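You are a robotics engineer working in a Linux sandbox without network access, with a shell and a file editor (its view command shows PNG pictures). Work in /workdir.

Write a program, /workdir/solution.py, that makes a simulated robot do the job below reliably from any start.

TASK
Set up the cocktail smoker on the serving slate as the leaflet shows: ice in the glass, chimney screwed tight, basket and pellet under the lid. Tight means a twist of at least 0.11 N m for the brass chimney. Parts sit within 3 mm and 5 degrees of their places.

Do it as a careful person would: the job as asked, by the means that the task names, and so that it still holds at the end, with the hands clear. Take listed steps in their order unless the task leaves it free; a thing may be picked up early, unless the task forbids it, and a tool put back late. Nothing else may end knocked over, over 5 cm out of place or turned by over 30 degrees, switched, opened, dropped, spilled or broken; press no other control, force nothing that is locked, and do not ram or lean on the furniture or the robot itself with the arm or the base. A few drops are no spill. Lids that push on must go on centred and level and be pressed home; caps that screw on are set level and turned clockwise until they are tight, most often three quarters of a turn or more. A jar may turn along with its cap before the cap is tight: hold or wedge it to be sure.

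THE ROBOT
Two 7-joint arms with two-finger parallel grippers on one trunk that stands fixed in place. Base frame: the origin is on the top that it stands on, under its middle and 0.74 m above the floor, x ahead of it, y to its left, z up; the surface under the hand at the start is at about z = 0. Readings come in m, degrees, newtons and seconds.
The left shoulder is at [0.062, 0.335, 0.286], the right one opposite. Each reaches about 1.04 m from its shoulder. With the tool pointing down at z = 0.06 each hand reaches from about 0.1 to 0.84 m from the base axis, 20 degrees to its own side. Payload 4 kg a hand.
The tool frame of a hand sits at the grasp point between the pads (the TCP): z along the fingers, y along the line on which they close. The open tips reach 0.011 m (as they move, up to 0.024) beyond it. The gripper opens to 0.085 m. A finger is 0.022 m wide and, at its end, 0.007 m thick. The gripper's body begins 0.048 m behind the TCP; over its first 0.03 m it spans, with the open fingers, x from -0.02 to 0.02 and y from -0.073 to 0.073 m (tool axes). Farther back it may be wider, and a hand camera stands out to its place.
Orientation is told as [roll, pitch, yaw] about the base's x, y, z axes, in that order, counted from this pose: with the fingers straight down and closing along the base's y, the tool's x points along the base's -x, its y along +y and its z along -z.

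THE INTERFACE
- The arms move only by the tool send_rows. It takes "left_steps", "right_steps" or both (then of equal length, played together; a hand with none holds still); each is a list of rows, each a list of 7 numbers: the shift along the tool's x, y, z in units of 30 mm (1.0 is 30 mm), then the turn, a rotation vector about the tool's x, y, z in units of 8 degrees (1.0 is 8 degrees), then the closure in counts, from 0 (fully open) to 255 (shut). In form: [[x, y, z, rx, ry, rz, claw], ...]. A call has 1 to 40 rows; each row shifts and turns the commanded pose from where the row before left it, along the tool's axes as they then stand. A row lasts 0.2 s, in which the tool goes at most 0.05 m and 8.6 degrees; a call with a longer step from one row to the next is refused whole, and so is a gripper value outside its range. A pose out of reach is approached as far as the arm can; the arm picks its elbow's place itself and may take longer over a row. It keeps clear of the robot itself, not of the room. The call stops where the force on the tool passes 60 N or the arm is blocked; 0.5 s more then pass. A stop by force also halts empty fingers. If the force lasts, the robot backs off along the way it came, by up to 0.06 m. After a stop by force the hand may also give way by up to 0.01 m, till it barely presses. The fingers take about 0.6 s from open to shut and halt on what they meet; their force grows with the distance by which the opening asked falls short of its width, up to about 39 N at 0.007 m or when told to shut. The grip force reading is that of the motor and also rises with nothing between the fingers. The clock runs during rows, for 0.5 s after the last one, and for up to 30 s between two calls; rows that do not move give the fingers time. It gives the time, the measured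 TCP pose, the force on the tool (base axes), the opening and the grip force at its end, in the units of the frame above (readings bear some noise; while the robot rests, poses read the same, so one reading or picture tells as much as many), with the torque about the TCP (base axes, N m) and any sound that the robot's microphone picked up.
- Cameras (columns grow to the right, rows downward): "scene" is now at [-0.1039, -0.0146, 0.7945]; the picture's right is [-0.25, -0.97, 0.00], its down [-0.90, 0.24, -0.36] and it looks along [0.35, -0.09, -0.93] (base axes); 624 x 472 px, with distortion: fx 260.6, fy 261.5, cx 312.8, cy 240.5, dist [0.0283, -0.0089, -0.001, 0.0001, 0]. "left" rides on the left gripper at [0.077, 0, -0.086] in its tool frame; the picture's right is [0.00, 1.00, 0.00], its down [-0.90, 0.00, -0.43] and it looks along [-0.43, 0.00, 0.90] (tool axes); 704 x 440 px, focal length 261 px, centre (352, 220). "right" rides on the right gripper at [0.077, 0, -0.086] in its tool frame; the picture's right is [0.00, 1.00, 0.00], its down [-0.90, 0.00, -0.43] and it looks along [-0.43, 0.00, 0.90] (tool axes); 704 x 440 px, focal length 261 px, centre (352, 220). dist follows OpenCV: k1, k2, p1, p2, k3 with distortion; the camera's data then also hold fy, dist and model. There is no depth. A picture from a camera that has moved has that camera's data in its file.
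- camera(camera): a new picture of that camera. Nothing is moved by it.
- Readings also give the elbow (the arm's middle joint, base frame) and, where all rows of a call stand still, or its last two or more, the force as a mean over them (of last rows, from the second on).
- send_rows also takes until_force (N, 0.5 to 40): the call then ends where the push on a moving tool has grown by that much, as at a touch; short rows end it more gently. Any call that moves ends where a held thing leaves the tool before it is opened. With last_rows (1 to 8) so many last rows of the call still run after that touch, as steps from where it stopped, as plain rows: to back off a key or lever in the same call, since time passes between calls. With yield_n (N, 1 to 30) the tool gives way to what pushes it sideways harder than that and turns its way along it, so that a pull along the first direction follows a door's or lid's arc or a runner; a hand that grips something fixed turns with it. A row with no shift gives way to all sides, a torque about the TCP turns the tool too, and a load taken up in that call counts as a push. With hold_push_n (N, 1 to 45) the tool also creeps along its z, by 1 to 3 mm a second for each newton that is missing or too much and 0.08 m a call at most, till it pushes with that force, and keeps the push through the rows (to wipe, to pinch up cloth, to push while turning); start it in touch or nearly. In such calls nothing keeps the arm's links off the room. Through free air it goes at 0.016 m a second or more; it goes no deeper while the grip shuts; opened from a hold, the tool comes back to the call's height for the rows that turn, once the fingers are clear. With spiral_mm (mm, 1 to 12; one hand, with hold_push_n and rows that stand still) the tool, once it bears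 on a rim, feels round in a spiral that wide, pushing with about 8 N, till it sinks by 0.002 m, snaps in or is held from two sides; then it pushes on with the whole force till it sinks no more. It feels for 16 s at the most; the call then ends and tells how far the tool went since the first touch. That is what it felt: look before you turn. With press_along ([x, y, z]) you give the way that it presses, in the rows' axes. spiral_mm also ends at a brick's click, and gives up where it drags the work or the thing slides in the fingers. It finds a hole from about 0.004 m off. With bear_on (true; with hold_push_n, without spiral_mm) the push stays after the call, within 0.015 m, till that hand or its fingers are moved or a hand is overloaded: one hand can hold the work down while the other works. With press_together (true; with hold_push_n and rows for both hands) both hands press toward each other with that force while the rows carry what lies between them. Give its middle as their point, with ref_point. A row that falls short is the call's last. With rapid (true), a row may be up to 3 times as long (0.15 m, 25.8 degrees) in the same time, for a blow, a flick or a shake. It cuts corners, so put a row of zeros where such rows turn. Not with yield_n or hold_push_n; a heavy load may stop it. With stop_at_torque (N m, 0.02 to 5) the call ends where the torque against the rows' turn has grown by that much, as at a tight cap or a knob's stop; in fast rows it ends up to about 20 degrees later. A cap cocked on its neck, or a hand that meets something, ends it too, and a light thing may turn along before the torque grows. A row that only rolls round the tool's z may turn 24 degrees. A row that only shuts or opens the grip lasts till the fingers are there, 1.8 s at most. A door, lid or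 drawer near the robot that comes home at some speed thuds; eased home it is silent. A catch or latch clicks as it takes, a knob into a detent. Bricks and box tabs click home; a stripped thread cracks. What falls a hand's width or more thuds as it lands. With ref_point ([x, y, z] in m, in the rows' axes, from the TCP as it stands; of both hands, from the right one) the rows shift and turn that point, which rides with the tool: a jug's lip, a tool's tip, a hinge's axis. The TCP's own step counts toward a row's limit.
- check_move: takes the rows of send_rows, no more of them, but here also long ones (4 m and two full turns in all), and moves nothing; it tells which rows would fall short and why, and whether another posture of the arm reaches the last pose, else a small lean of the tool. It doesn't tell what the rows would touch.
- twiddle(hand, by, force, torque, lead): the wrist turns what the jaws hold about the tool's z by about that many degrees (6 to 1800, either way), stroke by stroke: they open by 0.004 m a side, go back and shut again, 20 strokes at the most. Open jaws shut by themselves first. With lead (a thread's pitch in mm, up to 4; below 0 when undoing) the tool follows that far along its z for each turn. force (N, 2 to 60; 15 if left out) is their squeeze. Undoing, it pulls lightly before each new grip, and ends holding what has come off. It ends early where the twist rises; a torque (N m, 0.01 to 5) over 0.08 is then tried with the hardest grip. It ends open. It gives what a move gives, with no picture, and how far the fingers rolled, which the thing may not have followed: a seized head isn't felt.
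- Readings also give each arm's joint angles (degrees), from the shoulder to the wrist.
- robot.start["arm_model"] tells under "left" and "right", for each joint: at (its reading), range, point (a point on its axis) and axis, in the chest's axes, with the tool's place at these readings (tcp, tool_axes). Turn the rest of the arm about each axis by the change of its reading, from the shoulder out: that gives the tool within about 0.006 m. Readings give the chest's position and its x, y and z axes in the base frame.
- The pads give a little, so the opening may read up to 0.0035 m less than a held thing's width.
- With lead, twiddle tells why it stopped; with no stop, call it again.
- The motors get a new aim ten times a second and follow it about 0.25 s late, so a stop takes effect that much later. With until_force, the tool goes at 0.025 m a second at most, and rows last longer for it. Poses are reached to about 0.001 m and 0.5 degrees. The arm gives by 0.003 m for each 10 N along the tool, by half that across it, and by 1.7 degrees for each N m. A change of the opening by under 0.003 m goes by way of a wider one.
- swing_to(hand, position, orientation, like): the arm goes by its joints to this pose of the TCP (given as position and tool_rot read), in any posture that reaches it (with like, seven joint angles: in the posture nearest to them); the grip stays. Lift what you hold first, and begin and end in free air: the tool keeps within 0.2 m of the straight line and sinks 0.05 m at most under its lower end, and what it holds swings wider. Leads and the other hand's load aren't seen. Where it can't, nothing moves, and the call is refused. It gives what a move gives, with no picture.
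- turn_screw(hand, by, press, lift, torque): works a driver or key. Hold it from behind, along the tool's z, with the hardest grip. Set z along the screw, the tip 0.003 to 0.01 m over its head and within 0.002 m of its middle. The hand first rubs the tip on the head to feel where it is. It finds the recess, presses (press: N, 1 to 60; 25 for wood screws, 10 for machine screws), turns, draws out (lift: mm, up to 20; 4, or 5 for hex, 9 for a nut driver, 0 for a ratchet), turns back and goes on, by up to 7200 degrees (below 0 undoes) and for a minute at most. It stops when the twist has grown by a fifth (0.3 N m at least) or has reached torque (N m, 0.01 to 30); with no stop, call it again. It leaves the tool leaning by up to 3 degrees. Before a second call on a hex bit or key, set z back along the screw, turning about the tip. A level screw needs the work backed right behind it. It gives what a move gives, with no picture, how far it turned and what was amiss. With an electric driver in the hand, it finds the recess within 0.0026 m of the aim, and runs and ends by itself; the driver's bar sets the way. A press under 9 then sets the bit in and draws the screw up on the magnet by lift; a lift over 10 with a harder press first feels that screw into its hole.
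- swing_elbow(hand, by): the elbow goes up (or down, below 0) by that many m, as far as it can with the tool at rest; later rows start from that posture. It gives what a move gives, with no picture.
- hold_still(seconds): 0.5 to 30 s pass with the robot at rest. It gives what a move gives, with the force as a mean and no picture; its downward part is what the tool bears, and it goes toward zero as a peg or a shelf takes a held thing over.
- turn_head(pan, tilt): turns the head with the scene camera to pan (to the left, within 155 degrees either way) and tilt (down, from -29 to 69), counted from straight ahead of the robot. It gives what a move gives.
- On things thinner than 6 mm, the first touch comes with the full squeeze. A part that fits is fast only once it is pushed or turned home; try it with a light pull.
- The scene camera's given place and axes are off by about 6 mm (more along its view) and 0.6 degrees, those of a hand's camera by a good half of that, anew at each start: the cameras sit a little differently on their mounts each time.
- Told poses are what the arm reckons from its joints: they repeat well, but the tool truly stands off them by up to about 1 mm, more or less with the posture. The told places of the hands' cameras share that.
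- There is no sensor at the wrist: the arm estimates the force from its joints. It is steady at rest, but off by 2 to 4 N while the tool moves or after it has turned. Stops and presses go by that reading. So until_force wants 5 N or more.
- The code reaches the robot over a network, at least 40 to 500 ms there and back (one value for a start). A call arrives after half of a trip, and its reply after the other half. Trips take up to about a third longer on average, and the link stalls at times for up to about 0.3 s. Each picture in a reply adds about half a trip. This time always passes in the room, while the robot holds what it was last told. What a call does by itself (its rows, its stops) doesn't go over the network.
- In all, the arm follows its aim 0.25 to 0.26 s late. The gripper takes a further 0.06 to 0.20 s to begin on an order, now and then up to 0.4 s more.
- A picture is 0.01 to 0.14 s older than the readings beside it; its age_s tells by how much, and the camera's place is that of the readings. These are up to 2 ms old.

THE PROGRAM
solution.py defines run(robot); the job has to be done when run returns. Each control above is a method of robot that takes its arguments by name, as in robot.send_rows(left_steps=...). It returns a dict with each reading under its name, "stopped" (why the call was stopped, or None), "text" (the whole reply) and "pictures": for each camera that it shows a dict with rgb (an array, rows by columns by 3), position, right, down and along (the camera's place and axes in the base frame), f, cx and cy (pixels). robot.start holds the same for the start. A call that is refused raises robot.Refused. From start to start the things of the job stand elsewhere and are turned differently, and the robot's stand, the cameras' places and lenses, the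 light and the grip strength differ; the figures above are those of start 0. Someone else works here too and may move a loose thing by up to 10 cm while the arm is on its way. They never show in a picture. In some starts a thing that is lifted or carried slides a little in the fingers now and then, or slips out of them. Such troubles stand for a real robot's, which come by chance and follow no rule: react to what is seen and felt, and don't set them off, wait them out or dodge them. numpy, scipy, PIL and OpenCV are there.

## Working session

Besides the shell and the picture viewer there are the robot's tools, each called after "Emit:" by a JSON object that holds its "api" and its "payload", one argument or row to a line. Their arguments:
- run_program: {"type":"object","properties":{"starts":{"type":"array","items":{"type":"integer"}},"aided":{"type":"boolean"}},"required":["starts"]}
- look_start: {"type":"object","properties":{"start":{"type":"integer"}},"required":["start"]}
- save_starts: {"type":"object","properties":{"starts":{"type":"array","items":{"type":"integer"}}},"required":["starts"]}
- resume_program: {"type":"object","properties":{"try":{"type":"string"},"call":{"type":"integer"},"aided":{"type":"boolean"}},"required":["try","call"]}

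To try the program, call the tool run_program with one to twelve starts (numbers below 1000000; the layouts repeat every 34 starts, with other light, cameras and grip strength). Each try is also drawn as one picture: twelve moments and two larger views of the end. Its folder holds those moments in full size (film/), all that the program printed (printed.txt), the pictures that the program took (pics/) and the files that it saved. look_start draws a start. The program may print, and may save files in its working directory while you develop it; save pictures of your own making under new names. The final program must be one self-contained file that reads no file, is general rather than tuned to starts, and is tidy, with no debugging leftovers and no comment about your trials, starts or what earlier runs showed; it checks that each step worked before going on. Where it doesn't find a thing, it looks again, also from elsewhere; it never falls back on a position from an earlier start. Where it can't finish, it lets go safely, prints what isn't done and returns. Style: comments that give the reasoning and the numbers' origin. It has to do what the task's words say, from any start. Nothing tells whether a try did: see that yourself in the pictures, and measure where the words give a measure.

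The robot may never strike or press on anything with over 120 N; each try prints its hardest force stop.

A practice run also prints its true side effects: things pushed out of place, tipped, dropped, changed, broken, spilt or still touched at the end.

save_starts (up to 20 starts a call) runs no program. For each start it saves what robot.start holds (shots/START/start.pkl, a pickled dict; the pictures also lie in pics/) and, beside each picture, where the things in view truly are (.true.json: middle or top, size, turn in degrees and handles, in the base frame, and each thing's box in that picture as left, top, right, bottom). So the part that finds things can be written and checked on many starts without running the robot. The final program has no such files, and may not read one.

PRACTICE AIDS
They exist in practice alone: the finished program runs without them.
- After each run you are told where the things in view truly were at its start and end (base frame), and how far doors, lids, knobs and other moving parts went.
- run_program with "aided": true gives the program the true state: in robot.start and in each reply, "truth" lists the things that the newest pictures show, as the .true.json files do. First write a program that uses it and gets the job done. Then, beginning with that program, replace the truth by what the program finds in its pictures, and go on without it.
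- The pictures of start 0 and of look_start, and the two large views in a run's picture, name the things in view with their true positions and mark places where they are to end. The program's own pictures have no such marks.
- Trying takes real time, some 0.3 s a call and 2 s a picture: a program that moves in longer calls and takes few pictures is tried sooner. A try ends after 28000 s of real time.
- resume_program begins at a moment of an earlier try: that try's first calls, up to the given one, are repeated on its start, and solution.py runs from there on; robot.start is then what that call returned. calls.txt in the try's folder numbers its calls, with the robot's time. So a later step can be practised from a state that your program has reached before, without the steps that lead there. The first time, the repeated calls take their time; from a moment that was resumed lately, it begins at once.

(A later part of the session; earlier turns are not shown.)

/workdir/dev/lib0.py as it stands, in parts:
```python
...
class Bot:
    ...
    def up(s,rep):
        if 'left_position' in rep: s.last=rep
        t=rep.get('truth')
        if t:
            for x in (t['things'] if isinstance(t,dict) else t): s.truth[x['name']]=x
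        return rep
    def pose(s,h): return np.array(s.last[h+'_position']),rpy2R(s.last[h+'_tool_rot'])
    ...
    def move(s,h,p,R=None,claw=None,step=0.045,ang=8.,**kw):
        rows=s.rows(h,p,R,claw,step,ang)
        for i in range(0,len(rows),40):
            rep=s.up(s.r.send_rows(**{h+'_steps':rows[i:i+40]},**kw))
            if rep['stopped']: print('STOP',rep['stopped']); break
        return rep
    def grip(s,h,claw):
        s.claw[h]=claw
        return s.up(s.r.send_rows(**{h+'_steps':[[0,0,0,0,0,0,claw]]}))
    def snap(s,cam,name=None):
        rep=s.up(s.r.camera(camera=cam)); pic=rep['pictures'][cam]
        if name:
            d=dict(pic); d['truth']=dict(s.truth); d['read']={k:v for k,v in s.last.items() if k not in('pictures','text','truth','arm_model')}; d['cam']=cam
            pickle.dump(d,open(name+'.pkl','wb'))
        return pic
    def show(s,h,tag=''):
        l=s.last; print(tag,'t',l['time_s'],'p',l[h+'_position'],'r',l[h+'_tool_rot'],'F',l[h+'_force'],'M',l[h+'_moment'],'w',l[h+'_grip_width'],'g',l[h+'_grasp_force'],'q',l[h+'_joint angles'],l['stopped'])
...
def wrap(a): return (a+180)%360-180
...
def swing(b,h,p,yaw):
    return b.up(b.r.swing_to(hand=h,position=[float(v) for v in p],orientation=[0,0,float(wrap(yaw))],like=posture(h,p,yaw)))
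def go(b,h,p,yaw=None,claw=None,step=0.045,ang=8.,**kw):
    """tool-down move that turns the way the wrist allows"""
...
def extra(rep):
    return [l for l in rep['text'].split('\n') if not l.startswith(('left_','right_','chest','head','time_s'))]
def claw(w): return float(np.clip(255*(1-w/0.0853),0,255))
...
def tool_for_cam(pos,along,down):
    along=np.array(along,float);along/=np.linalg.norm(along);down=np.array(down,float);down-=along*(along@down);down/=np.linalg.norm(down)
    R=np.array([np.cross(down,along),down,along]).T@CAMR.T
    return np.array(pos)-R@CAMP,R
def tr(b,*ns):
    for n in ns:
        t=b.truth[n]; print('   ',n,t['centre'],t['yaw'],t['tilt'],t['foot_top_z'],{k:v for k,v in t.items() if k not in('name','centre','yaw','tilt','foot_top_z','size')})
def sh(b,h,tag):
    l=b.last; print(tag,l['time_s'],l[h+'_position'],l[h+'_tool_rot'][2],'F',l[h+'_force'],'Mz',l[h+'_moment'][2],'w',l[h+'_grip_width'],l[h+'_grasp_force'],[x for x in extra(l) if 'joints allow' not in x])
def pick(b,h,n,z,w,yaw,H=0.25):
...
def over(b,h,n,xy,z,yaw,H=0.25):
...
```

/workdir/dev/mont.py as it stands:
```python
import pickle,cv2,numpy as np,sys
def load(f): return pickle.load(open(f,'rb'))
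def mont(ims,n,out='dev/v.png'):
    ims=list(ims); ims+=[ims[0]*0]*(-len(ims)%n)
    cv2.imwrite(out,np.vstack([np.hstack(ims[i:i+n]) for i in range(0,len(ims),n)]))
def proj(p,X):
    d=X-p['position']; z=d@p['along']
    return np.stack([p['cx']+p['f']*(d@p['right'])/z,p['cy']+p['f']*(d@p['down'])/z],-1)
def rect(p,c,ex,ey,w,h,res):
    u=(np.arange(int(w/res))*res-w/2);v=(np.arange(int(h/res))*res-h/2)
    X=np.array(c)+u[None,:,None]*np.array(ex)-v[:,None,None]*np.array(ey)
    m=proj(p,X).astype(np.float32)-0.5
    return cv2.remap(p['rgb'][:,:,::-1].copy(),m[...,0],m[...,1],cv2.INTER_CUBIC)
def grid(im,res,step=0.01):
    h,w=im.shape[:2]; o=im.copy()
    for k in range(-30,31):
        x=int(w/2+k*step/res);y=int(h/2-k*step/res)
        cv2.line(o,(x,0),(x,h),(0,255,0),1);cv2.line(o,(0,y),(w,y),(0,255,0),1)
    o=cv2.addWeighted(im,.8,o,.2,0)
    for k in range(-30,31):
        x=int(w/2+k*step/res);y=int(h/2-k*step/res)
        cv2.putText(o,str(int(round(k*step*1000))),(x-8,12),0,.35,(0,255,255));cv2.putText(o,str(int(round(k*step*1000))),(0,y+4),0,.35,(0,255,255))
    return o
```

Emit:
{"api": "run_program", "payload": {
  "starts": [0],
  "aided": true
}}

```text
start 0: the program ran to its end; ended at 155 s after 89 calls; force stops 0; side effects: sm chimney is still touched; picture: runs/008_start0/film.png
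truly, at the start (base frame, m): serving slate middle [0.304, -0.097, 0.009], turned -96.0 degrees; rocks glass middle [0.145, 0.086, 0.042], turned -87.0 degrees; ice block middle [0.412, 0.135, 0.018], turned 158.0 degrees; rim seal middle [0.168, -0.161, 0.006], turned 35.0 degrees; smoke top middle [0.425, 0.045, 0.018], turned -90.0 degrees; mesh basket middle [0.219, 0.07, 0.012], turned -167.0 degrees; wood pellet middle [0.258, -0.293, 0.016], turned -129.0 degrees; snuffer lid middle [0.434, -0.062, 0.035], turned -76.0 degrees; bar torch middle [0.409, -0.317, 0.054], turned -111.0 degrees; brass chimney middle [0.425, -0.186, 0.014], turned 18.0 degrees; smoker leaflet middle [0.579, -0.075, 0.133], turned -90.0 degrees; ice dish middle [0.33, 0.105, 0.005], turned -90.0 degrees; thumb nut middle [0.34, 0.215, 0.01], turned -90.0 degrees; button plate middle [0.425, 0.28, 0.014], turned -90.0 degrees; plate rest middle [0.425, 0.28, 0.006], turned -90.0 degrees; thumb nut middle [0.285, 0.215, 0.01], turned -90.0 degrees
truly, at the end (base frame, m): serving slate middle [0.304, -0.097, 0.009], turned -96.0 degrees; rocks glass middle [0.307, -0.07, 0.05], turned -3.0 degrees; rim seal middle [0.307, -0.07, 0.091], turned -62.0 degrees; smoke top middle [0.307, -0.07, 0.106], turned -96.0 degrees; mesh basket middle [0.219, 0.07, 0.012], turned -167.0 degrees; wood pellet middle [0.258, -0.293, 0.016], turned -129.0 degrees; snuffer lid middle [0.434, -0.062, 0.035], turned -76.0 degrees; bar torch middle [0.409, -0.317, 0.054], turned -111.0 degrees; brass chimney middle [0.306, -0.07, 0.133], turned 12.0 degrees; ice dish middle [0.33, 0.105, 0.005], turned -90.0 degrees; smoker leaflet middle [0.579, -0.075, 0.133], turned -90.0 degrees; thumb nut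 middle [0.285, 0.215, 0.01], turned -90.0 degrees; thumb nut middle [0.34, 0.215, 0.01], turned -90.0 degrees; yellow button middle [0.223, 0.253, 0.007], turned -90.0 degrees; button plate middle [0.425, 0.28, 0.014], turned -90.0 degrees; plate rest middle [0.425, 0.28, 0.006], turned -90.0 degrees
 -4.0 0 [0.008, 0.092] {}
picked rim seal 84.6 [0.1678, -0.1611, 0.0216] 180.0 F [1.7, -1.8, -1.3] Mz -0.05 w 0.0676 39.0 []
    rim seal [0.307, -0.069, 0.109] -62.0 1 [0.103, 0.115] {}
STOP stopped in row 12 (left hand): the force on the tool changed by as much as was asked; the commanded pose now lies on the row's line, as far along as the tool got
touch 97.2 [0.3069, -0.0702, 0.1076] 83.6 F [-0.9, 1.8, -0.3] Mz -0.04 w 0.0676 38.6 ["stopped in row 12 (left hand): the force on the tool changed by as much as was asked; the commanded pose now lies on the row's line, as far along as the tool got"]
    rim seal [0.307, -0.07, 0.092] -62.0 1 [0.086, 0.098] {}
press 100.4 [0.3069, -0.071, 0.1069] 83.8 F [-3.0, 4.6, 19.4] Mz -0.11 w 0.0676 38.8 []
    rim seal [0.307, -0.07, 0.091] -62.0 1 [0.085, 0.097] {}
    rim seal [0.307, -0.07, 0.091] -62.0 0 [0.085, 0.096] {}
    rocks glass [0.307, -0.07, 0.05] -3.0 0 [0.008, 0.092] {}
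picked smoke top 113.2 [0.4239, 0.0451, 0.0455] 90.2 F [-0.7, 1.2, 0.5] Mz -0.11 w 0.0508 39.1 []
    smoke top [0.307, -0.069, 0.128] -96.0 0 [0.11, 0.146] {}
STOP stopped in row 14 (left hand): the force on the tool changed by as much as was asked; the commanded pose now lies on the row's line, as far along as the tool got
touch 124.2 [0.307, -0.0689, 0.1337] 84.2 F [-0.6, -0.6, 2.1] Mz 0.13 w 0.0508 38.3 ["stopped in row 14 (left hand): the force on the tool changed by as much as was asked; the commanded pose now lies on the row's line, as far along as the tool got"]
    smoke top [0.307, -0.069, 0.106] -96.0 0 [0.088, 0.124] {}
press 127.5 [0.3072, -0.0699, 0.1332] 84.2 F [-3.4, 3.2, 19.5] Mz 0.2 w 0.0508 39.4 []
    smoke top [0.307, -0.07, 0.106] -96.0 0 [0.088, 0.124] {}
    smoke top [0.307, -0.07, 0.106] -96.0 0 [0.088, 0.124] {}
    rocks glass [0.307, -0.07, 0.05] -3.0 0 [0.008, 0.092] {}
picked brass chimney 142.5 [0.4249, -0.1865, 0.0397] 89.7 F [0.4, -1.2, 0.6] Mz -0.11 w 0.0372 38.0 []
    brass chimney [0.306, -0.069, 0.15] 12.0 0 [0.136, 0.164] {}
STOP stopped in row 11 (left hand): the force on the tool changed by as much as was asked; the commanded pose now lies on the row's line, as far along as the tool got
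touch 154.0 [0.306, -0.0701, 0.1584] 84.0 F [-0.3, 0.4, 2.3] Mz 0.03 w 0.0372 38.2 ["stopped in row 11 (left hand): the force on the tool changed by as much as was asked; the commanded pose now lies on the row's line, as far along as the tool got"]
    brass chimney [0.306, -0.07, 0.133] 12.0 0 [0.119, 0.147] {}
```

```bash
cd /workdir; head -15 runs/008_start0/printed.txt | cut -c1-130; python3 -c "
import sys; sys.path.insert(0,'dev')
from mont import *
ims=[];o=[]
for n in 'glass_s1 block_s0 block_s1 seal_s0 seal_s2 top_s2 chimney_s0 chimney_s1'.split():
    p=load(f'runs/008_start0/{n}.pkl');s=.18
    im=rect(p,[.307,-.069,.09],[1,0,0],[0,0,1],.12,s,s/540.01)
    ims.append(np.clip(im*1.5,0,255).astype(np.uint8))
mont(ims,4)
mont([load(f'runs/008_start0/{n}.pkl')['rgb'][60:380,192:512,::-1] for n in 'glass_over glass_done block_over block_done seal_over seal_done top_over top_done chimney_over'.split()],5,'dev/v2.png')
"
```

```text
 t 20.7 p [0.3066, -0.2143, 0.2158] r [-0.4, -64.4, 90.3] F [0.6, 1.1, 3.1] M [-0.65, 0.4, 0.26] w 0.0853 g 0.2 q [142.8, -126.1, 
picked rocks glass 30.8 [0.1448, 0.0852, 0.0804] 0.3 F [0.8, -0.1, -0.3] Mz 0.07 w 0.0663 39.0 []
    rocks glass [0.307, -0.069, 0.072] -3.0 0 [0.029, 0.114] {}
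STOP stopped in row 14 (left hand): the force on the tool changed by as much as was asked; the commanded pose now lies on the row'
touch 42.9 [0.3074, -0.069, 0.0889] 83.7 F [-1.2, -0.5, -0.5] Mz 0.11 w 0.0663 38.8 ["stopped in row 14 (left hand): the force on 
    rocks glass [0.307, -0.069, 0.05] -3.0 1 [0.008, 0.093] {}
    rocks glass [0.307, -0.07, 0.05] -3.0 0 [0.008, 0.092] {}
    rocks glass [0.307, -0.07, 0.05] -3.0 0 [0.008, 0.092] {}
picked ice block 56.9 [0.4128, 0.1364, 0.0507] 68.0 F [-0.5, 0.9, 1.1] Mz 0.08 w 0.036 39.1 []
    ice block [0.307, -0.07, 0.118] 174.0 0 [0.1, 0.136] {}
STOP stopped in row 24 (left hand): the force on the tool changed by as much as was asked; the commanded pose now lies on the row'
touch 69.6 [0.3071, -0.067, 0.1094] 84.3 F [0.9, -1.3, 0.6] Mz 0.18 w 0.036 38.9 ["stopped in row 24 (left hand): the force on the
    ice block [0.307, -0.07, 0.076] 174.0 0 [0.058, 0.095] {}
    ice block [0.307, -0.069, 0.04] 173.0 0 [0.022, 0.058] {}
    rocks glass [0.307, -0.07, 0.05] -4.0 0 [0.008, 0.092] {}
```

View /workdir/dev/v.png

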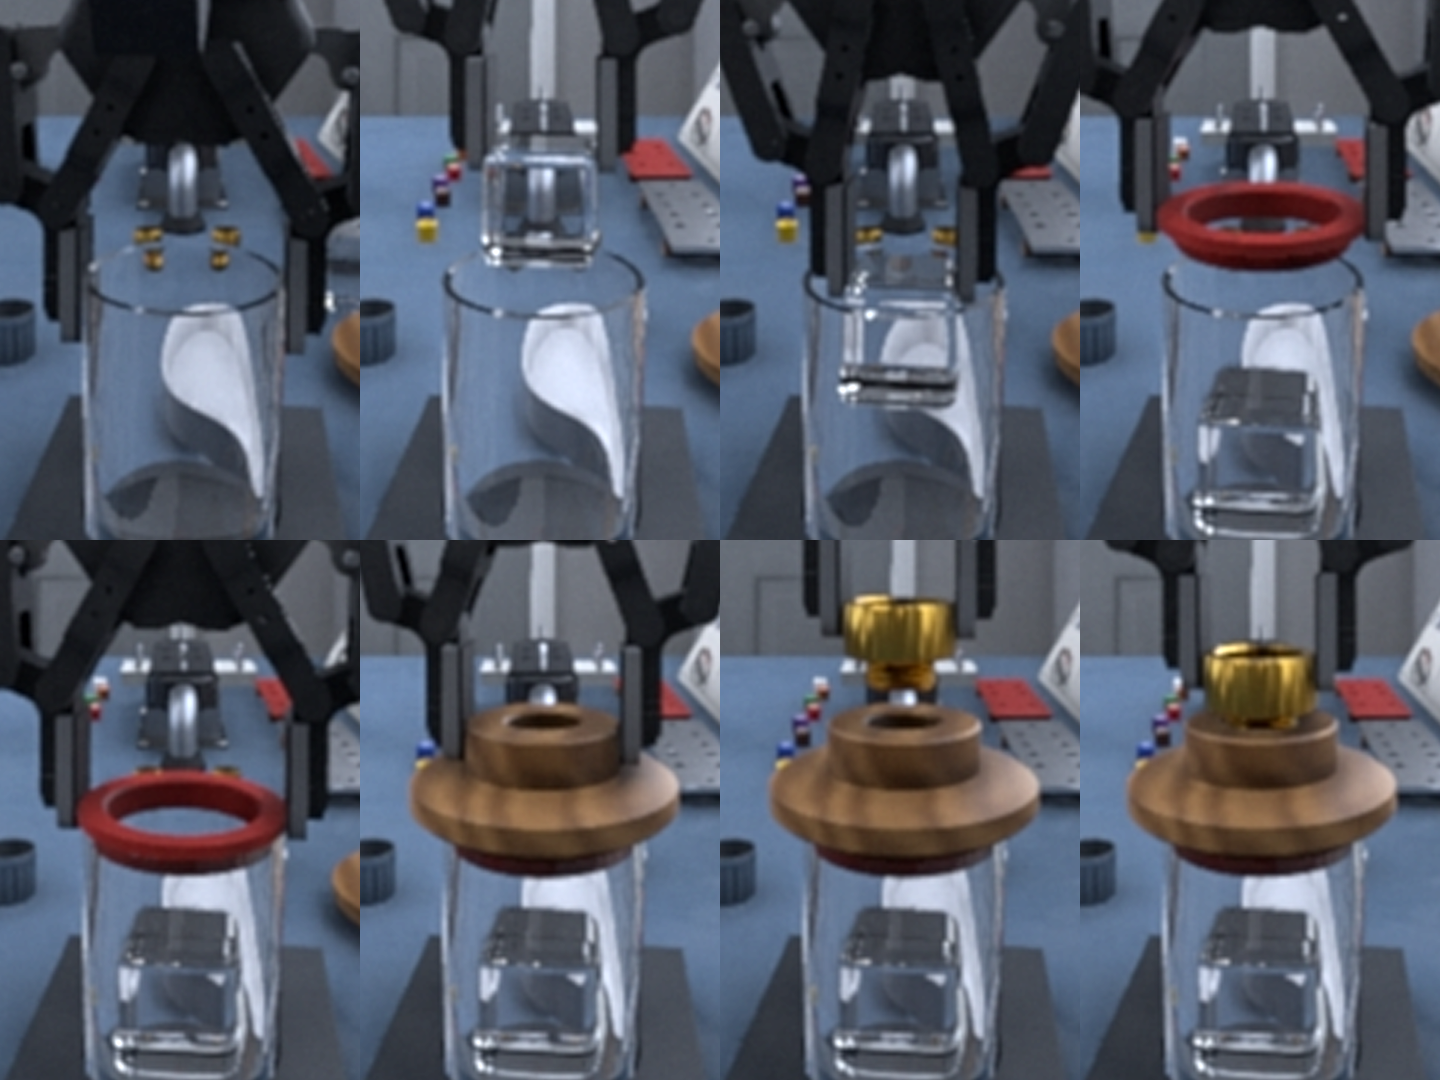

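View /workdir/dev/v2.png

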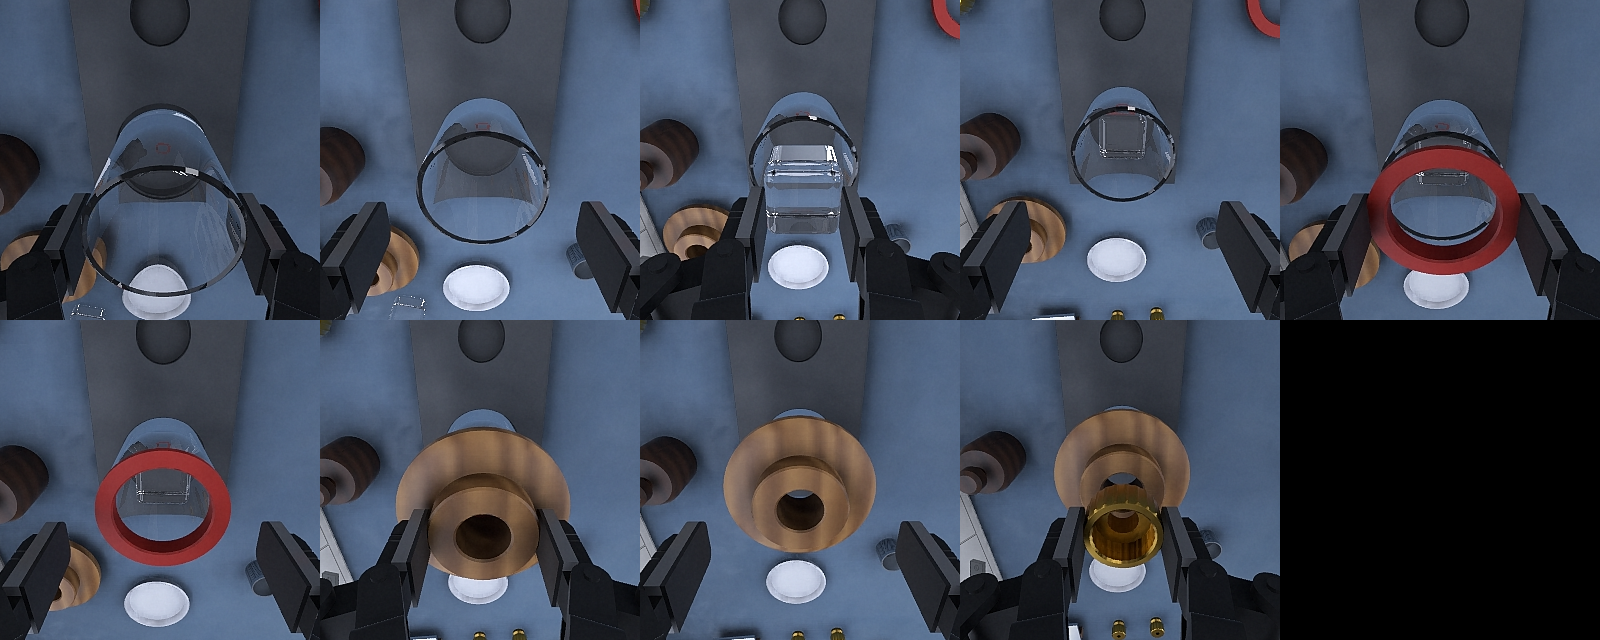

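```bash
cd /workdir; cat > dev/e5.py <<'E'
def st(b,tag):
    T=b.truth;l=b.last
    print(tag,l['left_position'],l['left_tool_rot'][2],'F',l['left_force'],'Mz',l['left_moment'][2],'q7',l['left_joint angles'][6],[(T[n]['yaw'],T[n]['foot_top_z'][0]) for n in('brass chimney','smoke top','rim seal','rocks glass')],[x[:200] for x in extra(l) if 'joints allow' not in x])
def run(robot):
    b=Bot(robot)
    b.snap('right'); st(b,'s')
    for i in range(3):
        b.up(robot.send_rows(left_steps=[[0,0,0,0,0,1,255]]*5,hold_push_n=8)); st(b,'turn')
    for i in range(8):
        b.up(robot.twiddle(hand='left',by=120,lead=2.5,force=20)); st(b,'twiddle')
    b.up(robot.twiddle(hand='left',by=120,lead=2.5,force=20,torque=0.2)); st(b,'twiddle T')
    b.snap('right','end')
E
cat dev/lib0.py dev/e5.py > solution.py
```

```text
(no output)
```

Emit:
{"api": "resume_program", "payload": {
  "try": "runs/008_start0",
  "call": 89,
  "aided": true
}}

```text
start 0: the program ran to its end; ended at 309 s after 14 calls; force stops 0; side effects: none; picture: runs/009_start0/film.png
truly, at the start (base frame, m): serving slate middle [0.304, -0.097, 0.009], turned -96.0 degrees; rocks glass middle [0.145, 0.086, 0.042], turned -87.0 degrees; ice block middle [0.412, 0.135, 0.018], turned 158.0 degrees; rim seal middle [0.168, -0.161, 0.006], turned 35.0 degrees; smoke top middle [0.425, 0.045, 0.018], turned -90.0 degrees; mesh basket middle [0.219, 0.07, 0.012], turned -167.0 degrees; wood pellet middle [0.258, -0.293, 0.016], turned -129.0 degrees; snuffer lid middle [0.434, -0.062, 0.035], turned -76.0 degrees; bar torch middle [0.409, -0.317, 0.054], turned -111.0 degrees; brass chimney middle [0.425, -0.186, 0.014], turned 18.0 degrees; smoker leaflet middle [0.579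, -0.075, 0.133], turned -90.0 degrees; ice dish middle [0.33, 0.105, 0.005], turned -90.0 degrees; thumb nut middle [0.34, 0.215, 0.01], turned -90.0 degrees; button plate middle [0.425, 0.28, 0.014], turned -90.0 degrees; plate rest middle [0.425, 0.28, 0.006], turned -90.0 degrees; thumb nut middle [0.285, 0.215, 0.01], turned -90.0 degrees
truly, at the end (base frame, m): serving slate middle [0.304, -0.097, 0.009], turned -96.0 degrees; rocks glass middle [0.307, -0.07, 0.05], turned -6.0 degrees; ice block middle [0.306, -0.069, 0.04], turned 170.0 degrees; rim seal middle [0.307, -0.07, 0.091], turned -86.0 degrees; smoke top middle [0.308, -0.07, 0.106], turned 118.0 degrees; mesh basket middle [0.219, 0.07, 0.012], turned -167.0 degrees; wood pellet middle [0.258, -0.293, 0.016], turned -129.0 degrees; snuffer lid middle [0.434, -0.062, 0.035], turned -76.0 degrees; bar torch middle [0.409, -0.317, 0.054], turned -111.0 degrees; brass chimney middle [0.308, -0.07, 0.128], turned -110.0 degrees; ice dish middle [0.33, 0.105, 0.005], turned -90.0 degrees; smoker leaflet middle [0.579, -0.075, 0.133], turned -90.0 degrees; thumb nut middle [0.285, 0.215, 0.01], turned -90.0 degrees; thumb nut middle [0.34, 0.215, 0.01], turned -90.0 degrees; yellow button middle [0.223, 0.253, 0.007], turned -90.0 degrees; button plate middle [0.425, 0.28, 0.014], turned -90.0 degrees
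s [0.306, -0.0702, 0.1586] 83.9 F [-0.4, 0.9, 2.2] Mz 0.03 q7 34.5 [(12.0, 0.119), (-96.0, 0.088), (-62.0, 0.085), (-3.0, 0.008)] ['taken']
turn [0.306, -0.0707, 0.1583] 44.3 F [-1.0, 1.8, 8.5] Mz 0.22 q7 67.8 [(-28.0, 0.118), (-97.0, 0.088), (-62.0, 0.085), (-3.0, 0.008)] []
turn [0.306, -0.0705, 0.1581] 4.2 F [-2.3, 2.8, 7.3] Mz 0.2 q7 101.4 [(-68.0, 0.118), (-97.0, 0.088), (-62.0, 0.085), (-4.0, 0.008)] []
turn [0.3064, -0.0707, 0.1576] -35.8 F [-3.6, 1.6, 6.5] Mz 0.39 q7 134.8 [(-109.0, 0.118), (-98.0, 0.088), (-63.0, 0.085), (-4.0, 0.008)] []
twiddle [0.3081, -0.0716, 0.157] -35.5 F [-1.4, 0.9, -1.6] Mz 0.23 q7 130.8 [(131.0, 0.118), (-130.0, 0.088), (-67.0, 0.085), (-4.0, 0.008)] ['fingers rolled: 120.0', 'strokes: 2']
twiddle [0.3079, -0.0715, 0.1567] -35.5 F [-0.7, 0.8, -1.6] Mz 0.4 q7 128.2 [(11.0, 0.117), (-156.0, 0.088), (-72.0, 0.085), (-4.0, 0.008)] ['fingers rolled: 120.0', 'strokes: 2']
twiddle [0.3071, -0.0718, 0.1568] -35.3 F [-1.0, -0.1, -1.0] Mz 0.25 q7 126.1 [(-108.0, 0.117), (178.0, 0.088), (-77.0, 0.085), (-5.0, 0.008)] ['fingers rolled: 120.0', 'strokes: 2']
twiddle [0.3075, -0.072, 0.157] -35.1 F [-0.6, 1.8, -2.6] Mz 0.34 q7 125.8 [(132.0, 0.117), (167.0, 0.088), (-78.0, 0.085), (-5.0, 0.008)] ['fingers rolled: 120.0', 'strokes: 2']
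twiddle [0.3076, -0.0717, 0.1571] -35.2 F [-1.2, -0.5, -1.8] Mz 0.35 q7 125.9 [(11.0, 0.116), (163.0, 0.088), (-79.0, 0.085), (-5.0, 0.008)] ['fingers rolled: 120.0', 'strokes: 2']
twiddle [0.3079, -0.071, 0.1573] -35.3 F [-3.6, -0.6, -1.5] Mz 0.39 q7 125.8 [(-109.0, 0.116), (157.0, 0.088), (-80.0, 0.085), (-5.0, 0.008)] ['fingers rolled: 120.0', 'strokes: 2']
twiddle [0.3079, -0.0708, 0.1583] -35.1 F [-1.5, 1.1, -2.3] Mz 0.33 q7 125.5 [(131.0, 0.115), (148.0, 0.088), (-80.0, 0.085), (-6.0, 0.008)] ['fingers rolled: 120.0', 'strokes: 2']
twiddle [0.3078, -0.0699, 0.1584] -34.9 F [-1.8, -0.5, -2.5] Mz 0.25 q7 125.6 [(11.0, 0.115), (131.0, 0.088), (-83.0, 0.085), (-6.0, 0.008)] ['fingers rolled: 120.0', 'strokes: 2']
twiddle T [0.3068, -0.0688, 0.1597] -35.3 F [-4.4, 0.5, -4.3] Mz 0.35 q7 126.0 [(-110.0, 0.114), (118.0, 0.088), (-86.0, 0.085), (-6.0, 0.008)] ['fingers rolled: 120.0', 'strokes: 2']
```

```bash
cd /workdir; tail -3 runs/009_start0/calls.txt; cat > dev/e5.py <<'E'
def st(b,tag):
    T=b.truth;l=b.last
    print(tag,l['left_position'][2],l['left_tool_rot'][2],'F',l['left_force'],'Mz',l['left_moment'][2],[int(T[n]['yaw']) for n in('brass chimney','smoke top','rim seal','rocks glass')],wrap(T['brass chimney']['yaw']-T['smoke top']['yaw']),T['brass chimney']['foot_top_z'][0],[x[:200] for x in extra(l) if 'joints allow' not in x])
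def run(robot):
    b=Bot(robot); h='left'
    b.snap('right'); st(b,'s')
    b.grip(h,claw(.055))
    for push in [8,8,15,25]:
        go(b,h,[.307,-.0695,.154],120)
        b.grip(h,255); st(b,'grip')
        for i in range(3):
            b.up(robot.send_rows(left_steps=[[0,0,0,0,0,0,255]]*4+[[0,0,0,0,0,.5,255]]*5,hold_push_n=push)); st(b,f'turn{push}')
        b.up(robot.hold_still(seconds=1)); st(b,'still')
        b.grip(h,claw(.055)); 
        b.up(robot.hold_still(seconds=1)); st(b,'open')
    b.snap('right','end')
E
cat dev/lib0.py dev/e5.py > solution.py
```

```text
101 291.9 s twiddle
102 308.4 s twiddle
103 308.7 s camera
```

Emit:
{"api": "resume_program", "payload": {
  "try": "runs/009_start0",
  "call": 103,
  "aided": true
}}

```text
start 0: the program ran to its end; ended at 383 s after 35 calls; force stops 0; side effects: none; picture: runs/010_start0/film.png
truly, at the start (base frame, m): serving slate middle [0.304, -0.097, 0.009], turned -96.0 degrees; rocks glass middle [0.145, 0.086, 0.042], turned -87.0 degrees; ice block middle [0.412, 0.135, 0.018], turned 158.0 degrees; rim seal middle [0.168, -0.161, 0.006], turned 35.0 degrees; smoke top middle [0.425, 0.045, 0.018], turned -90.0 degrees; mesh basket middle [0.219, 0.07, 0.012], turned -167.0 degrees; wood pellet middle [0.258, -0.293, 0.016], turned -129.0 degrees; snuffer lid middle [0.434, -0.062, 0.035], turned -76.0 degrees; bar torch middle [0.409, -0.317, 0.054], turned -111.0 degrees; brass chimney middle [0.425, -0.186, 0.014], turned 18.0 degrees; smoker leaflet middle [0.579, -0.075, 0.133], turned -90.0 degrees; ice dish middle [0.33, 0.105, 0.005], turned -90.0 degrees; thumb nut middle [0.34, 0.215, 0.01], turned -90.0 degrees; button plate middle [0.425, 0.28,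 0.014], turned -90.0 degrees; plate rest middle [0.425, 0.28, 0.006], turned -90.0 degrees; thumb nut middle [0.285, 0.215, 0.01], turned -90.0 degrees
truly, at the end (base frame, m): serving slate middle [0.304, -0.097, 0.009], turned -96.0 degrees; rocks glass middle [0.307, -0.071, 0.05], turned -29.0 degrees; smoke top middle [0.306, -0.073, 0.106], turned -89.0 degrees; mesh basket middle [0.219, 0.07, 0.012], turned -167.0 degrees; wood pellet middle [0.258, -0.293, 0.016], turned -129.0 degrees; snuffer lid middle [0.434, -0.062, 0.035], turned -76.0 degrees; bar torch middle [0.409, -0.317, 0.054], turned -111.0 degrees; brass chimney middle [0.306, -0.073, 0.128], turned 19.0 degrees; ice dish middle [0.33, 0.105, 0.005], turned -90.0 degrees; smoker leaflet middle [0.579, -0.075, 0.133], turned -90.0 degrees; thumb nut middle [0.285, 0.215, 0.01], turned -90.0 degrees; thumb nut middle [0.34, 0.215, 0.01], turned -90.0 degrees; yellow button middle [0.223, 0.253, 0.007], turned -90.0 degrees; button plate middle [0.425, 0.28, 0.014], turned -90.0 degrees; plate rest middle [0.425, 0.28, 0.006], turned -90.0 degrees; blue button middle [0.215, 0.299, 0.007], turned -90.0 degrees
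s 0.1597 -35.3 F [-4.2, 0.1, -4.3] Mz 0.36 [-110, 118, -86, -6] 132.0 0.114 ['taken']
grip 0.1536 119.8 F [0.8, 0.3, -0.4] Mz -0.17 [-110, 118, -86, -6] 132.0 0.114 []
turn8 0.1531 100.5 F [-0.2, -0.7, 8.3] Mz 0.0 [-126, 116, -87, -7] 118.0 0.114 []
turn8 0.153 80.4 F [-0.3, -0.7, 7.7] Mz 0.26 [-145, 107, -91, -7] 108.0 0.114 []
turn8 0.1529 60.4 F [-2.1, -0.4, 7.9] Mz 0.16 [-165, 87, -105, -14] 108.0 0.114 []
still 0.1529 60.1 F [-1.4, 0.8, 7.9] Mz 0.09 [-165, 87, -106, -14] 108.0 0.114 []
open 0.1529 60.1 F [-0.7, -0.2, -0.9] Mz 0.05 [-165, 87, -106, -14] 108.0 0.114 []
grip 0.1488 119.8 F [-1.0, -0.2, -1.0] Mz -0.12 [-165, 87, -106, -14] 108.0 0.114 []
turn8 0.1491 100.8 F [0.8, 4.7, 8.1] Mz 0.1 [176, 68, -120, -19] 108.0 0.114 []
turn8 0.1488 80.5 F [2.0, 2.0, 8.4] Mz 0.12 [156, 48, -133, -20] 108.0 0.114 []
turn8 0.149 60.8 F [0.8, 2.8, 9.2] Mz 0.13 [136, 28, -143, -21] 108.0 0.114 []
still 0.1489 60.5 F [0.2, 3.5, 9.5] Mz 0.03 [136, 28, -144, -21] 108.0 0.114 []
open 0.149 60.5 F [-1.1, 1.8, -0.1] Mz -0.02 [136, 28, -144, -21] 108.0 0.114 []
grip 0.1499 119.6 F [1.3, 2.6, 2.7] Mz -0.2 [136, 28, -144, -21] 108.0 0.114 []
turn15 0.1494 100.4 F [3.3, 4.8, 14.0] Mz 0.25 [116, 8, -148, -23] 108.0 0.114 []
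turn15 0.1494 80.2 F [3.2, 4.7, 14.2] Mz 0.26 [96, -12, -162, -24] 108.0 0.114 []
turn15 0.1495 60.2 F [5.2, 3.6, 13.3] Mz 0.27 [76, -32, -164, -25] 108.0 0.114 []
still 0.1494 59.8 F [4.3, 3.8, 13.6] Mz 0.04 [76, -33, -164, -25] 109.0 0.114 []
open 0.1495 59.8 F [-0.7, -0.2, -0.8] Mz -0.01 [76, -32, -164, -25] 108.0 0.114 []
grip 0.1474 119.7 F [0.3, 0.6, 2.5] Mz -0.1 [77, -31, -163, -25] 108.0 0.114 []
turn25 0.147 100.9 F [1.1, 7.2, 24.0] Mz 0.43 [59, -49, -166, -26] 108.0 0.114 []
turn25 0.1468 80.9 F [3.4, 7.4, 25.3] Mz 0.39 [39, -69, 180, -27] 108.0 0.114 []
turn25 0.147 60.9 F [2.5, 6.6, 22.3] Mz 0.51 [20, -89, 160, -29] 109.0 0.114 []
still 0.147 60.1 F [3.6, 5.2, 22.2] Mz 0.12 [19, -89, 159, -29] 108.0 0.114 []
open 0.1471 60.0 F [-0.5, 0.8, -0.9] Mz 0.04 [19, -89, 159, -29] 108.0 0.114 []
```

```bash
cd /workdir; cat > dev/e5.py <<'E'
def st(b,tag):
    T=b.truth;l=b.last
    print(tag,l['left_position'],l['left_tool_rot'][2],'F',l['left_force'][2],'Mz',l['left_moment'][2],[int(T[n]['yaw']) for n in('smoke top','rocks glass')],wrap(T['brass chimney']['yaw']-T['smoke top']['yaw']),T['brass chimney']['centre'],[x[:60] for x in extra(l) if 'joints allow' not in x])
def run(robot):
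    b=Bot(robot); h='left'
    b.snap('right'); st(b,'s')
    b.grip(h,claw(.055)); st(b,'open')
    for k in range(8):
        go(b,h,[.307,-.0695,.153],170)
        if k<2: st(b,'back')
        go(b,h,[.307,-.0695,.153],170)
        if k<2: st(b,'again')
        b.grip(h,255); st(b,'grip')
        b.up(robot.send_rows(left_steps=[[0,0,0,0,0,0,255]]*4+[[0,0,0,0,0,1.5,255]]*14,hold_push_n=15,stop_at_torque=0.2)); st(b,f'turn')
        b.grip(h,claw(.055))
        if k<2 or k>5: st(b,'open')
    b.snap('right','end')
E
cat dev/lib0.py dev/e5.py > solution.py
```

```text
(no output)
```

Emit:
{"api": "resume_program", "payload": {
  "try": "runs/008_start0",
  "call": 89,
  "aided": true
}}

```text
start 0: the program ran to its end; ended at 270 s after 43 calls; force stops 0; side effects: none; picture: runs/011_start0/film.png
truly, at the start (base frame, m): serving slate middle [0.304, -0.097, 0.009], turned -96.0 degrees; rocks glass middle [0.145, 0.086, 0.042], turned -87.0 degrees; ice block middle [0.412, 0.135, 0.018], turned 158.0 degrees; rim seal middle [0.168, -0.161, 0.006], turned 35.0 degrees; smoke top middle [0.425, 0.045, 0.018], turned -90.0 degrees; mesh basket middle [0.219, 0.07, 0.012], turned -167.0 degrees; wood pellet middle [0.258, -0.293, 0.016], turned -129.0 degrees; snuffer lid middle [0.434, -0.062, 0.035], turned -76.0 degrees; bar torch middle [0.409, -0.317, 0.054], turned -111.0 degrees; brass chimney middle [0.425, -0.186, 0.014], turned 18.0 degrees; smoker leaflet middle [0.579, -0.075, 0.133], turned -90.0 degrees; ice dish middle [0.33, 0.105, 0.005], turned -90.0 degrees; thumb nut middle [0.34, 0.215, 0.01], turned -90.0 degrees; button plate middle [0.425, 0.28, 0.014], turned -90.0 degrees; plate rest middle [0.425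, 0.28, 0.006], turned -90.0 degrees; thumb nut middle [0.285, 0.215, 0.01], turned -90.0 degrees
truly, at the end (base frame, m): serving slate middle [0.304, -0.097, 0.009], turned -96.0 degrees; rocks glass middle [0.308, -0.071, 0.05], turned -5.0 degrees; smoke top middle [0.308, -0.072, 0.106], turned -107.0 degrees; mesh basket middle [0.219, 0.07, 0.012], turned -167.0 degrees; wood pellet middle [0.258, -0.293, 0.016], turned -129.0 degrees; snuffer lid middle [0.434, -0.062, 0.035], turned -76.0 degrees; bar torch middle [0.409, -0.317, 0.054], turned -111.0 degrees; brass chimney middle [0.308, -0.072, 0.128], turned 1.0 degrees; ice dish middle [0.33, 0.105, 0.005], turned -90.0 degrees; smoker leaflet middle [0.579, -0.075, 0.133], turned -90.0 degrees; thumb nut middle [0.285, 0.215, 0.01], turned -90.0 degrees; thumb nut middle [0.34, 0.215, 0.01], turned -90.0 degrees; yellow button middle [0.223, 0.253, 0.007], turned -90.0 degrees; button plate middle [0.425, 0.28, 0.014], turned -90.0 degrees; plate rest middle [0.425, 0.28, 0.006], turned -90.0 degrees; blue button middle [0.215, 0.299, 0.007], turned -90.0 degrees
9 [-96, -3] 108.0 [0.307, -0.069, 0.133] []
turn [0.3064, -0.0696, 0.1522] 37.8 F -0.2 Mz 0.27 [-95, -4] -25.0 [0.307, -0.069, 0.132] ['stopped in row 16 (left hand): the torque grew by the amount']
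open [0.3064, -0.0701, 0.1521] 37.7 F -1.3 Mz 0.22 [-95, -4] -25.0 [0.307, -0.069, 0.132] []
back [0.3066, -0.0702, 0.1539] 170.0 F -0.1 Mz -0.2 [-95, -4] -25.0 [0.307, -0.069, 0.132] []
again [0.3071, -0.0692, 0.1526] 169.8 F 0.3 Mz -0.22 [-95, -4] -25.0 [0.307, -0.069, 0.132] []
grip [0.3069, -0.0691, 0.1526] 169.8 F -0.4 Mz -0.25 [-95, -4] -25.0 [0.307, -0.069, 0.132] []
turn [0.3067, -0.0696, 0.1521] 23.1 F -0.4 Mz 0.14 [-94, -4] -173.0 [0.307, -0.07, 0.132] ['stopped in row 17 (left hand): the torque grew by the amount']
open [0.3068, -0.0696, 0.1521] 23.1 F -2.1 Mz 0.13 [-94, -4] -173.0 [0.306, -0.069, 0.132] []
grip [0.3078, -0.0696, 0.1531] 170.3 F -1.5 Mz -0.22 [-94, -4] -173.0 [0.306, -0.069, 0.132] []
turn [0.3059, -0.0706, 0.1524] 13.5 F -1.3 Mz 0.18 [-94, -4] 31.0 [0.308, -0.07, 0.131] ['stopped in row 18 (left hand): the torque grew by the amount']
grip [0.3073, -0.0694, 0.1532] 170.0 F 0.4 Mz -0.13 [-94, -4] 31.0 [0.308, -0.07, 0.131] []
turn [0.3072, -0.0697, 0.1521] 47.2 F 1.2 Mz -0.03 [-93, -4] -92.0 [0.307, -0.07, 0.13] ['stopped in row 15 (left hand): the torque grew by the amount']
grip [0.3073, -0.0693, 0.1533] 170.2 F 1.8 Mz -0.18 [-93, -4] -92.0 [0.308, -0.069, 0.13] []
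turn [0.3072, -0.0699, 0.1526] 19.1 F 0.8 Mz 0.14 [-93, -4] 117.0 [0.307, -0.07, 0.13] ['stopped in row 17 (left hand): the torque grew by the amount']
grip [0.3067, -0.0695, 0.1532] 170.1 F -0.7 Mz -0.22 [-93, -4] 117.0 [0.307, -0.07, 0.13] []
turn [0.3075, -0.0699, 0.1525] 25.1 F -0.8 Mz 0.13 [-92, -5] -28.0 [0.307, -0.07, 0.129] ['stopped in row 17 (left hand): the torque grew by the amount']
grip [0.3071, -0.0695, 0.1535] 170.1 F -0.3 Mz -0.34 [-93, -5] -28.0 [0.307, -0.069, 0.129] []
turn [0.3071, -0.0698, 0.1516] 23.2 F -1.2 Mz 0.11 [-92, -5] -170.0 [0.308, -0.07, 0.129] ['stopped in row 17 (left hand): the torque grew by the amount']
open [0.3071, -0.0703, 0.1516] 23.2 F -1.0 Mz 0.07 [-92, -5] -170.0 [0.308, -0.069, 0.129] []
grip [0.3067, -0.0693, 0.1536] 169.8 F -0.8 Mz -0.12 [-92, -5] -170.0 [0.308, -0.069, 0.129] []
turn [0.308, -0.0712, 0.1529] 74.3 F -0.7 Mz -0.18 [-107, -5] 108.0 [0.308, -0.072, 0.128] ['stopped in row 13 (left hand): the torque grew by the amount']
open [0.3084, -0.0717, 0.153] 74.3 F -1.6 Mz -0.1 [-107, -5] 108.0 [0.308, -0.072, 0.128] []
```

```bash
cd /workdir; tail -1 runs/011_start0/calls.txt; sed -i "s/if rep\['stopped'\]: print('STOP',rep\['stopped'\]); break/if rep['stopped']: break/; s/\[x for x in extra(l) if/[x[:70] for x in extra(l) if/" dev/lib0.py; cat > dev/e6.py <<'E'
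def run(robot):
    b=Bot(robot)
    T=b.truth
    h='left'
    b.snap('scene')
    G=np.array([.307,-.0695])
    go(b,h,[*G,.18],84); b.grip(h,0); b.snap(h,'chimney_done')
    G=np.array(T['brass chimney']['centre'][:2])
    for n,z,w,yaw,zo in [('mesh basket',0.042,.05,0,.195),('wood pellet',0.049,.045,90,.215),('snuffer lid',0.081,.05,90,.255)]:
        pick(b,h,n,z,w,yaw,.28)
        q=over(b,h,n,G,zo,84,.28)
        b.snap('right',n.split()[1]+'_s0')
        go(b,h,[*q,zo-.06],84,step=.002,until_force=6); sh(b,h,'touch')
        b.snap('right',n.split()[1]+'_s1'); tr(b,n)
        b.up(robot.send_rows(left_steps=[[0,0,0,0,0,0,255]]*10,hold_push_n=15)); sh(b,h,'press'); tr(b,n)
        go(b,h,b.pose(h)[0]+[0,0,.008],84,step=.001); sh(b,h,'pull'); tr(b,n,'smoke top')
        go(b,h,[*q,zo-.06],84,step=.002,until_force=6); sh(b,h,'touch')
        b.grip(h,claw(b.last['left_grip_width']+.008))
        go(b,h,[*q,zo-.015],84); b.grip(h,0)
        b.snap(h,n.split()[1]+'_done'); tr(b,n)
    go(b,h,[*q,.3],84)
    go(b,h,[.3,.3,.3],84)
    h='right'
    p,R=b.pose(h)
    b.move(h,p+[0,-.1,.15])
    swing(b,h,[.35,-.3,.33],-111); b.show(h)
    n='bar torch'
    pick(b,h,n,.112,.06,-111,.33)
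    a=np.radians(T['serving slate']['yaw']);u=np.array([np.cos(a),np.sin(a)])
    G=np.array(T['serving slate']['centre'][:2])+0.058*u
    go(b,h,[*G,.33],-6); b.show(h)
    p,R=tool_for_cam([.1,G[1]+.06,0.26],[1,-.1,-.6],[0,0,1])
    b.snap(h,'torch_over')
E
cat dev/lib0.py dev/e6.py > solution.py
```

```text
132 270.1 s camera
```

Emit:
{"api": "resume_program", "payload": {
  "try": "runs/011_start0",
  "call": 132,
  "aided": true
}}

```text
start 0: the program ran to its end; ended at 410 s after 76 calls; force stops 2, the hardest at 71 N; side effects: sm torch is still touched; picture: runs/012_start0/film.png
truly, at the start (base frame, m): serving slate middle [0.304, -0.097, 0.009], turned -96.0 degrees; rocks glass middle [0.145, 0.086, 0.042], turned -87.0 degrees; ice block middle [0.412, 0.135, 0.018], turned 158.0 degrees; rim seal middle [0.168, -0.161, 0.006], turned 35.0 degrees; smoke top middle [0.425, 0.045, 0.018], turned -90.0 degrees; mesh basket middle [0.219, 0.07, 0.012], turned -167.0 degrees; wood pellet middle [0.258, -0.293, 0.016], turned -129.0 degrees; snuffer lid middle [0.434, -0.062, 0.035], turned -76.0 degrees; bar torch middle [0.409, -0.317, 0.054], turned -111.0 degrees; brass chimney middle [0.425, -0.186, 0.014], turned 18.0 degrees; smoker leaflet middle [0.579, -0.075, 0.133], turned -90.0 degrees; ice dish middle [0.33, 0.105, 0.005], turned -90.0 degrees; thumb nut middle [0.34, 0.215, 0.01], turned -90.0 degrees; button plate middle [0.425, 0.28, 0.014], turned -90.0 degrees; plate rest middle [0.425, 0.28, 0.006], turned -90.0 degrees; thumb nut middle [0.285, 0.215, 0.01], turned -90.0 degrees
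truly, at the end (base frame, m): serving slate middle [0.304, -0.097, 0.009], turned -96.0 degrees; rocks glass middle [0.308, -0.071, 0.05], turned -5.0 degrees; smoke top middle [0.308, -0.072, 0.106], turned -108.0 degrees; wood pellet middle [0.258, -0.293, 0.016], turned -129.0 degrees; snuffer lid middle [0.308, -0.072, 0.159], turned -83.0 degrees; bar torch middle [0.307, -0.156, 0.271], turned -6.0 degrees; thumb nut middle [0.285, 0.215, 0.01], turned -90.0 degrees; thumb nut middle [0.34, 0.215, 0.01], turned -90.0 degrees; blue button middle [0.215, 0.299, 0.007], turned -90.0 degrees; brown button middle [0.223, 0.345, 0.007], turned -90.0 degrees; yellow button middle [0.223, 0.253, 0.007], turned -90.0 degrees; button plate middle [0.425, 0.28, 0.014], turned -90.0 degrees; purple button middle [0.215, 0.391, 0.007], turned -90.0 degrees; plate rest middle [0.425, 0.28, 0.006], turned -90.0 degrees; red button middle [0.223, 0.437, 0.007], turned -90.0 degrees; ice dish middle [0.33, 0.105, 0.005], turned -90.0 degrees
let [0.258, -0.293, 0.016] -129.0 0 [0.0, 0.032] {}
touch 334.3 [0.3587, 0.1497, 0.1535] 84.0 F [-1.3, 0.3, -0.4] Mz 0.21 w 0.0 28.9 ['stops so far: 2, the hardest at 71 N']
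    wood pellet [0.258, -0.293, 0.016] -129.0 0 [0.0, 0.032] {}
press 337.6 [0.3588, 0.1492, 0.1024] 84.0 F [-0.9, 1.1, 0.8] Mz 0.26 w 0.0 28.5 ['stops so far: 2, the hardest at 71 N']
    wood pellet [0.258, -0.293, 0.016] -129.0 0 [0.0, 0.032] {}
pull 340.1 [0.3589, 0.1493, 0.1109] 84.0 F [0.0, -0.1, -2.3] Mz 0.0 w 0.0 28.6 ['stops so far: 2, the hardest at 71 N']
    wood pellet [0.258, -0.293, 0.016] -129.0 0 [0.0, 0.032] {}
    smoke top [0.308, -0.072, 0.106] -108.0 0 [0.088, 0.124] {}
touch 345.5 [0.3586, 0.1491, 0.154] 84.0 F [-0.4, 1.3, 0.4] Mz -0.07 w 0.0 28.8 ['stops so far: 2, the hardest at 71 N']
    wood pellet [0.258, -0.293, 0.016] -129.0 0 [0.0, 0.032] {}
picked snuffer lid 357.9 [0.4338, -0.0624, 0.0811] 90.3 F [0.3, 1.3, 1.1] Mz 0.05 w 0.0217 38.9 ['stops so far: 2, the hardest at 71 N']
    snuffer lid [0.308, -0.072, 0.21] -82.0 0 [0.175, 0.245] {}
touch 371.0 [0.3077, -0.0725, 0.2052] 83.6 F [-0.6, 0.5, 3.8] Mz 0.2 w 0.0217 39.0 ['stops so far: 2, the hardest at 71 N', 'stopped in row 27 (left hand): the force on the tool changed by as muc']
    snuffer lid [0.308, -0.072, 0.159] -83.0 0 [0.124, 0.194] {}
press 374.2 [0.3082, -0.0736, 0.2051] 83.6 F [-1.2, 2.9, 14.6] Mz 0.18 w 0.0217 38.9 ['stops so far: 2, the hardest at 71 N']
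    snuffer lid [0.308, -0.073, 0.159] -83.0 0 [0.124, 0.194] {}
pull 376.8 [0.3082, -0.0727, 0.2059] 84.1 F [-1.5, 0.4, -0.9] Mz 0.12 w 0.0217 38.6 ['stops so far: 2, the hardest at 71 N']
    snuffer lid [0.308, -0.073, 0.16] -83.0 0 [0.125, 0.195] {}
    smoke top [0.308, -0.072, 0.106] -108.0 0 [0.088, 0.124] {}
touch 378.3 [0.3072, -0.0724, 0.2048] 84.1 F [2.4, -1.3, 0.6] Mz 0.01 w 0.0217 38.4 ['stops so far: 2, the hardest at 71 N', 'stopped in row 4 (left hand): the force on the tool changed by as much']
    snuffer lid [0.308, -0.072, 0.159] -83.0 0 [0.124, 0.194] {}
 t 396.6 p [0.3501, -0.3001, 0.3296] r [-0.1, -0.1, -110.8] F [-0.5, -0.6, -3.7] M [-0.03, -0.2, 0.19] w 0.0853 g 0.1 q [9.8, -2.1, 3.9, 104.5, 0.2, 77.8, 63.2] None
picked bar torch 404.3 [0.4128, -0.3087, 0.1123] -110.7 F [-0.4, -0.7, -2.7] Mz 0.45 w 0.026 38.3 ['stops so far: 2, the hardest at 71 N']
 t 409.7 p [0.2976, -0.1539, 0.3285] r [-0.3, -0.2, -6.0] F [0.5, -1.5, -1.8] M [0.27, -0.02, 0.41] w 0.026 g 38.2 q [18.3, -1.1, -17.9, 103.6, 0.0, 77.5, 137.9] None
```

```bash
cd /workdir; head -14 runs/012_start0/printed.txt | cut -c1-200; sed -n 150,162p runs/012_start0/calls.txt
```

```text
picked mesh basket 282.8 [0.2195, 0.0707, 0.0415] 0.3 F [-0.6, 1.4, -0.9] Mz 0.24 w 0.0267 38.9 []
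    mesh basket [0.307, -0.072, 0.165] -83.0 0 [0.153, 0.177] {}
touch 294.5 [0.3077, -0.0714, 0.1699] 84.2 F [-2.5, 1.0, 3.8] Mz 0.17 w 0.0267 38.7 ['stopped in row 14 (left hand): the force on the tool changed by as muc']
    mesh basket [0.308, -0.072, 0.14] -83.0 0 [0.128, 0.152] {}
press 297.7 [0.3082, -0.0722, 0.1695] 84.2 F [-1.8, 2.0, 13.7] Mz 0.17 w 0.0264 38.6 []
    mesh basket [0.308, -0.073, 0.14] -83.0 0 [0.128, 0.152] {}
pull 300.3 [0.3075, -0.0714, 0.17] 84.2 F [-1.3, -0.5, 1.5] Mz 0.03 w 0.0264 39.3 []
    mesh basket [0.307, -0.072, 0.14] -83.0 1 [0.128, 0.153] {}
    smoke top [0.308, -0.072, 0.106] -108.0 0 [0.088, 0.124] {}
touch 301.8 [0.3073, -0.0711, 0.1698] 84.2 F [-0.8, 0.1, -0.5] Mz -0.08 w 0.0264 38.9 ['stopped in row 4 (left hand): the force on the tool changed by as much']
    mesh basket [0.307, -0.072, 0.14] -83.0 0 [0.128, 0.152] {}
picked wood pellet 319.8 [0.2729, -0.2908, 0.2305] 92.4 F [6.7, 9.6, 7.7] Mz 0.22 w 0.0161 38.8 ['stops so far: 2, the hardest at 71 N']
    wood pellet [0.258, -0.293, 0.016] -129.0 0 [0.0, 0.032] {}
touch 334.3 [0.3587, 0.1497, 0.1535] 84.0 F [-1.3, 0.3, -0.4] Mz 0.21 w 0.0 28.9 ['stops so far: 2, the hardest at 71 N']
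150 297.7 s send_rows
151 300.3 s send_rows
152 301.8 s send_rows
153 303.2 s send_rows
154 304.2 s send_rows
155 305.6 s send_rows
156 305.9 s camera
157 307.6 s send_rows
158 309.7 s send_rows
159 311.4 s send_rows
160 313.7 s send_rows
161 319.8 s send_rows
162 321.2 s send_rows
```

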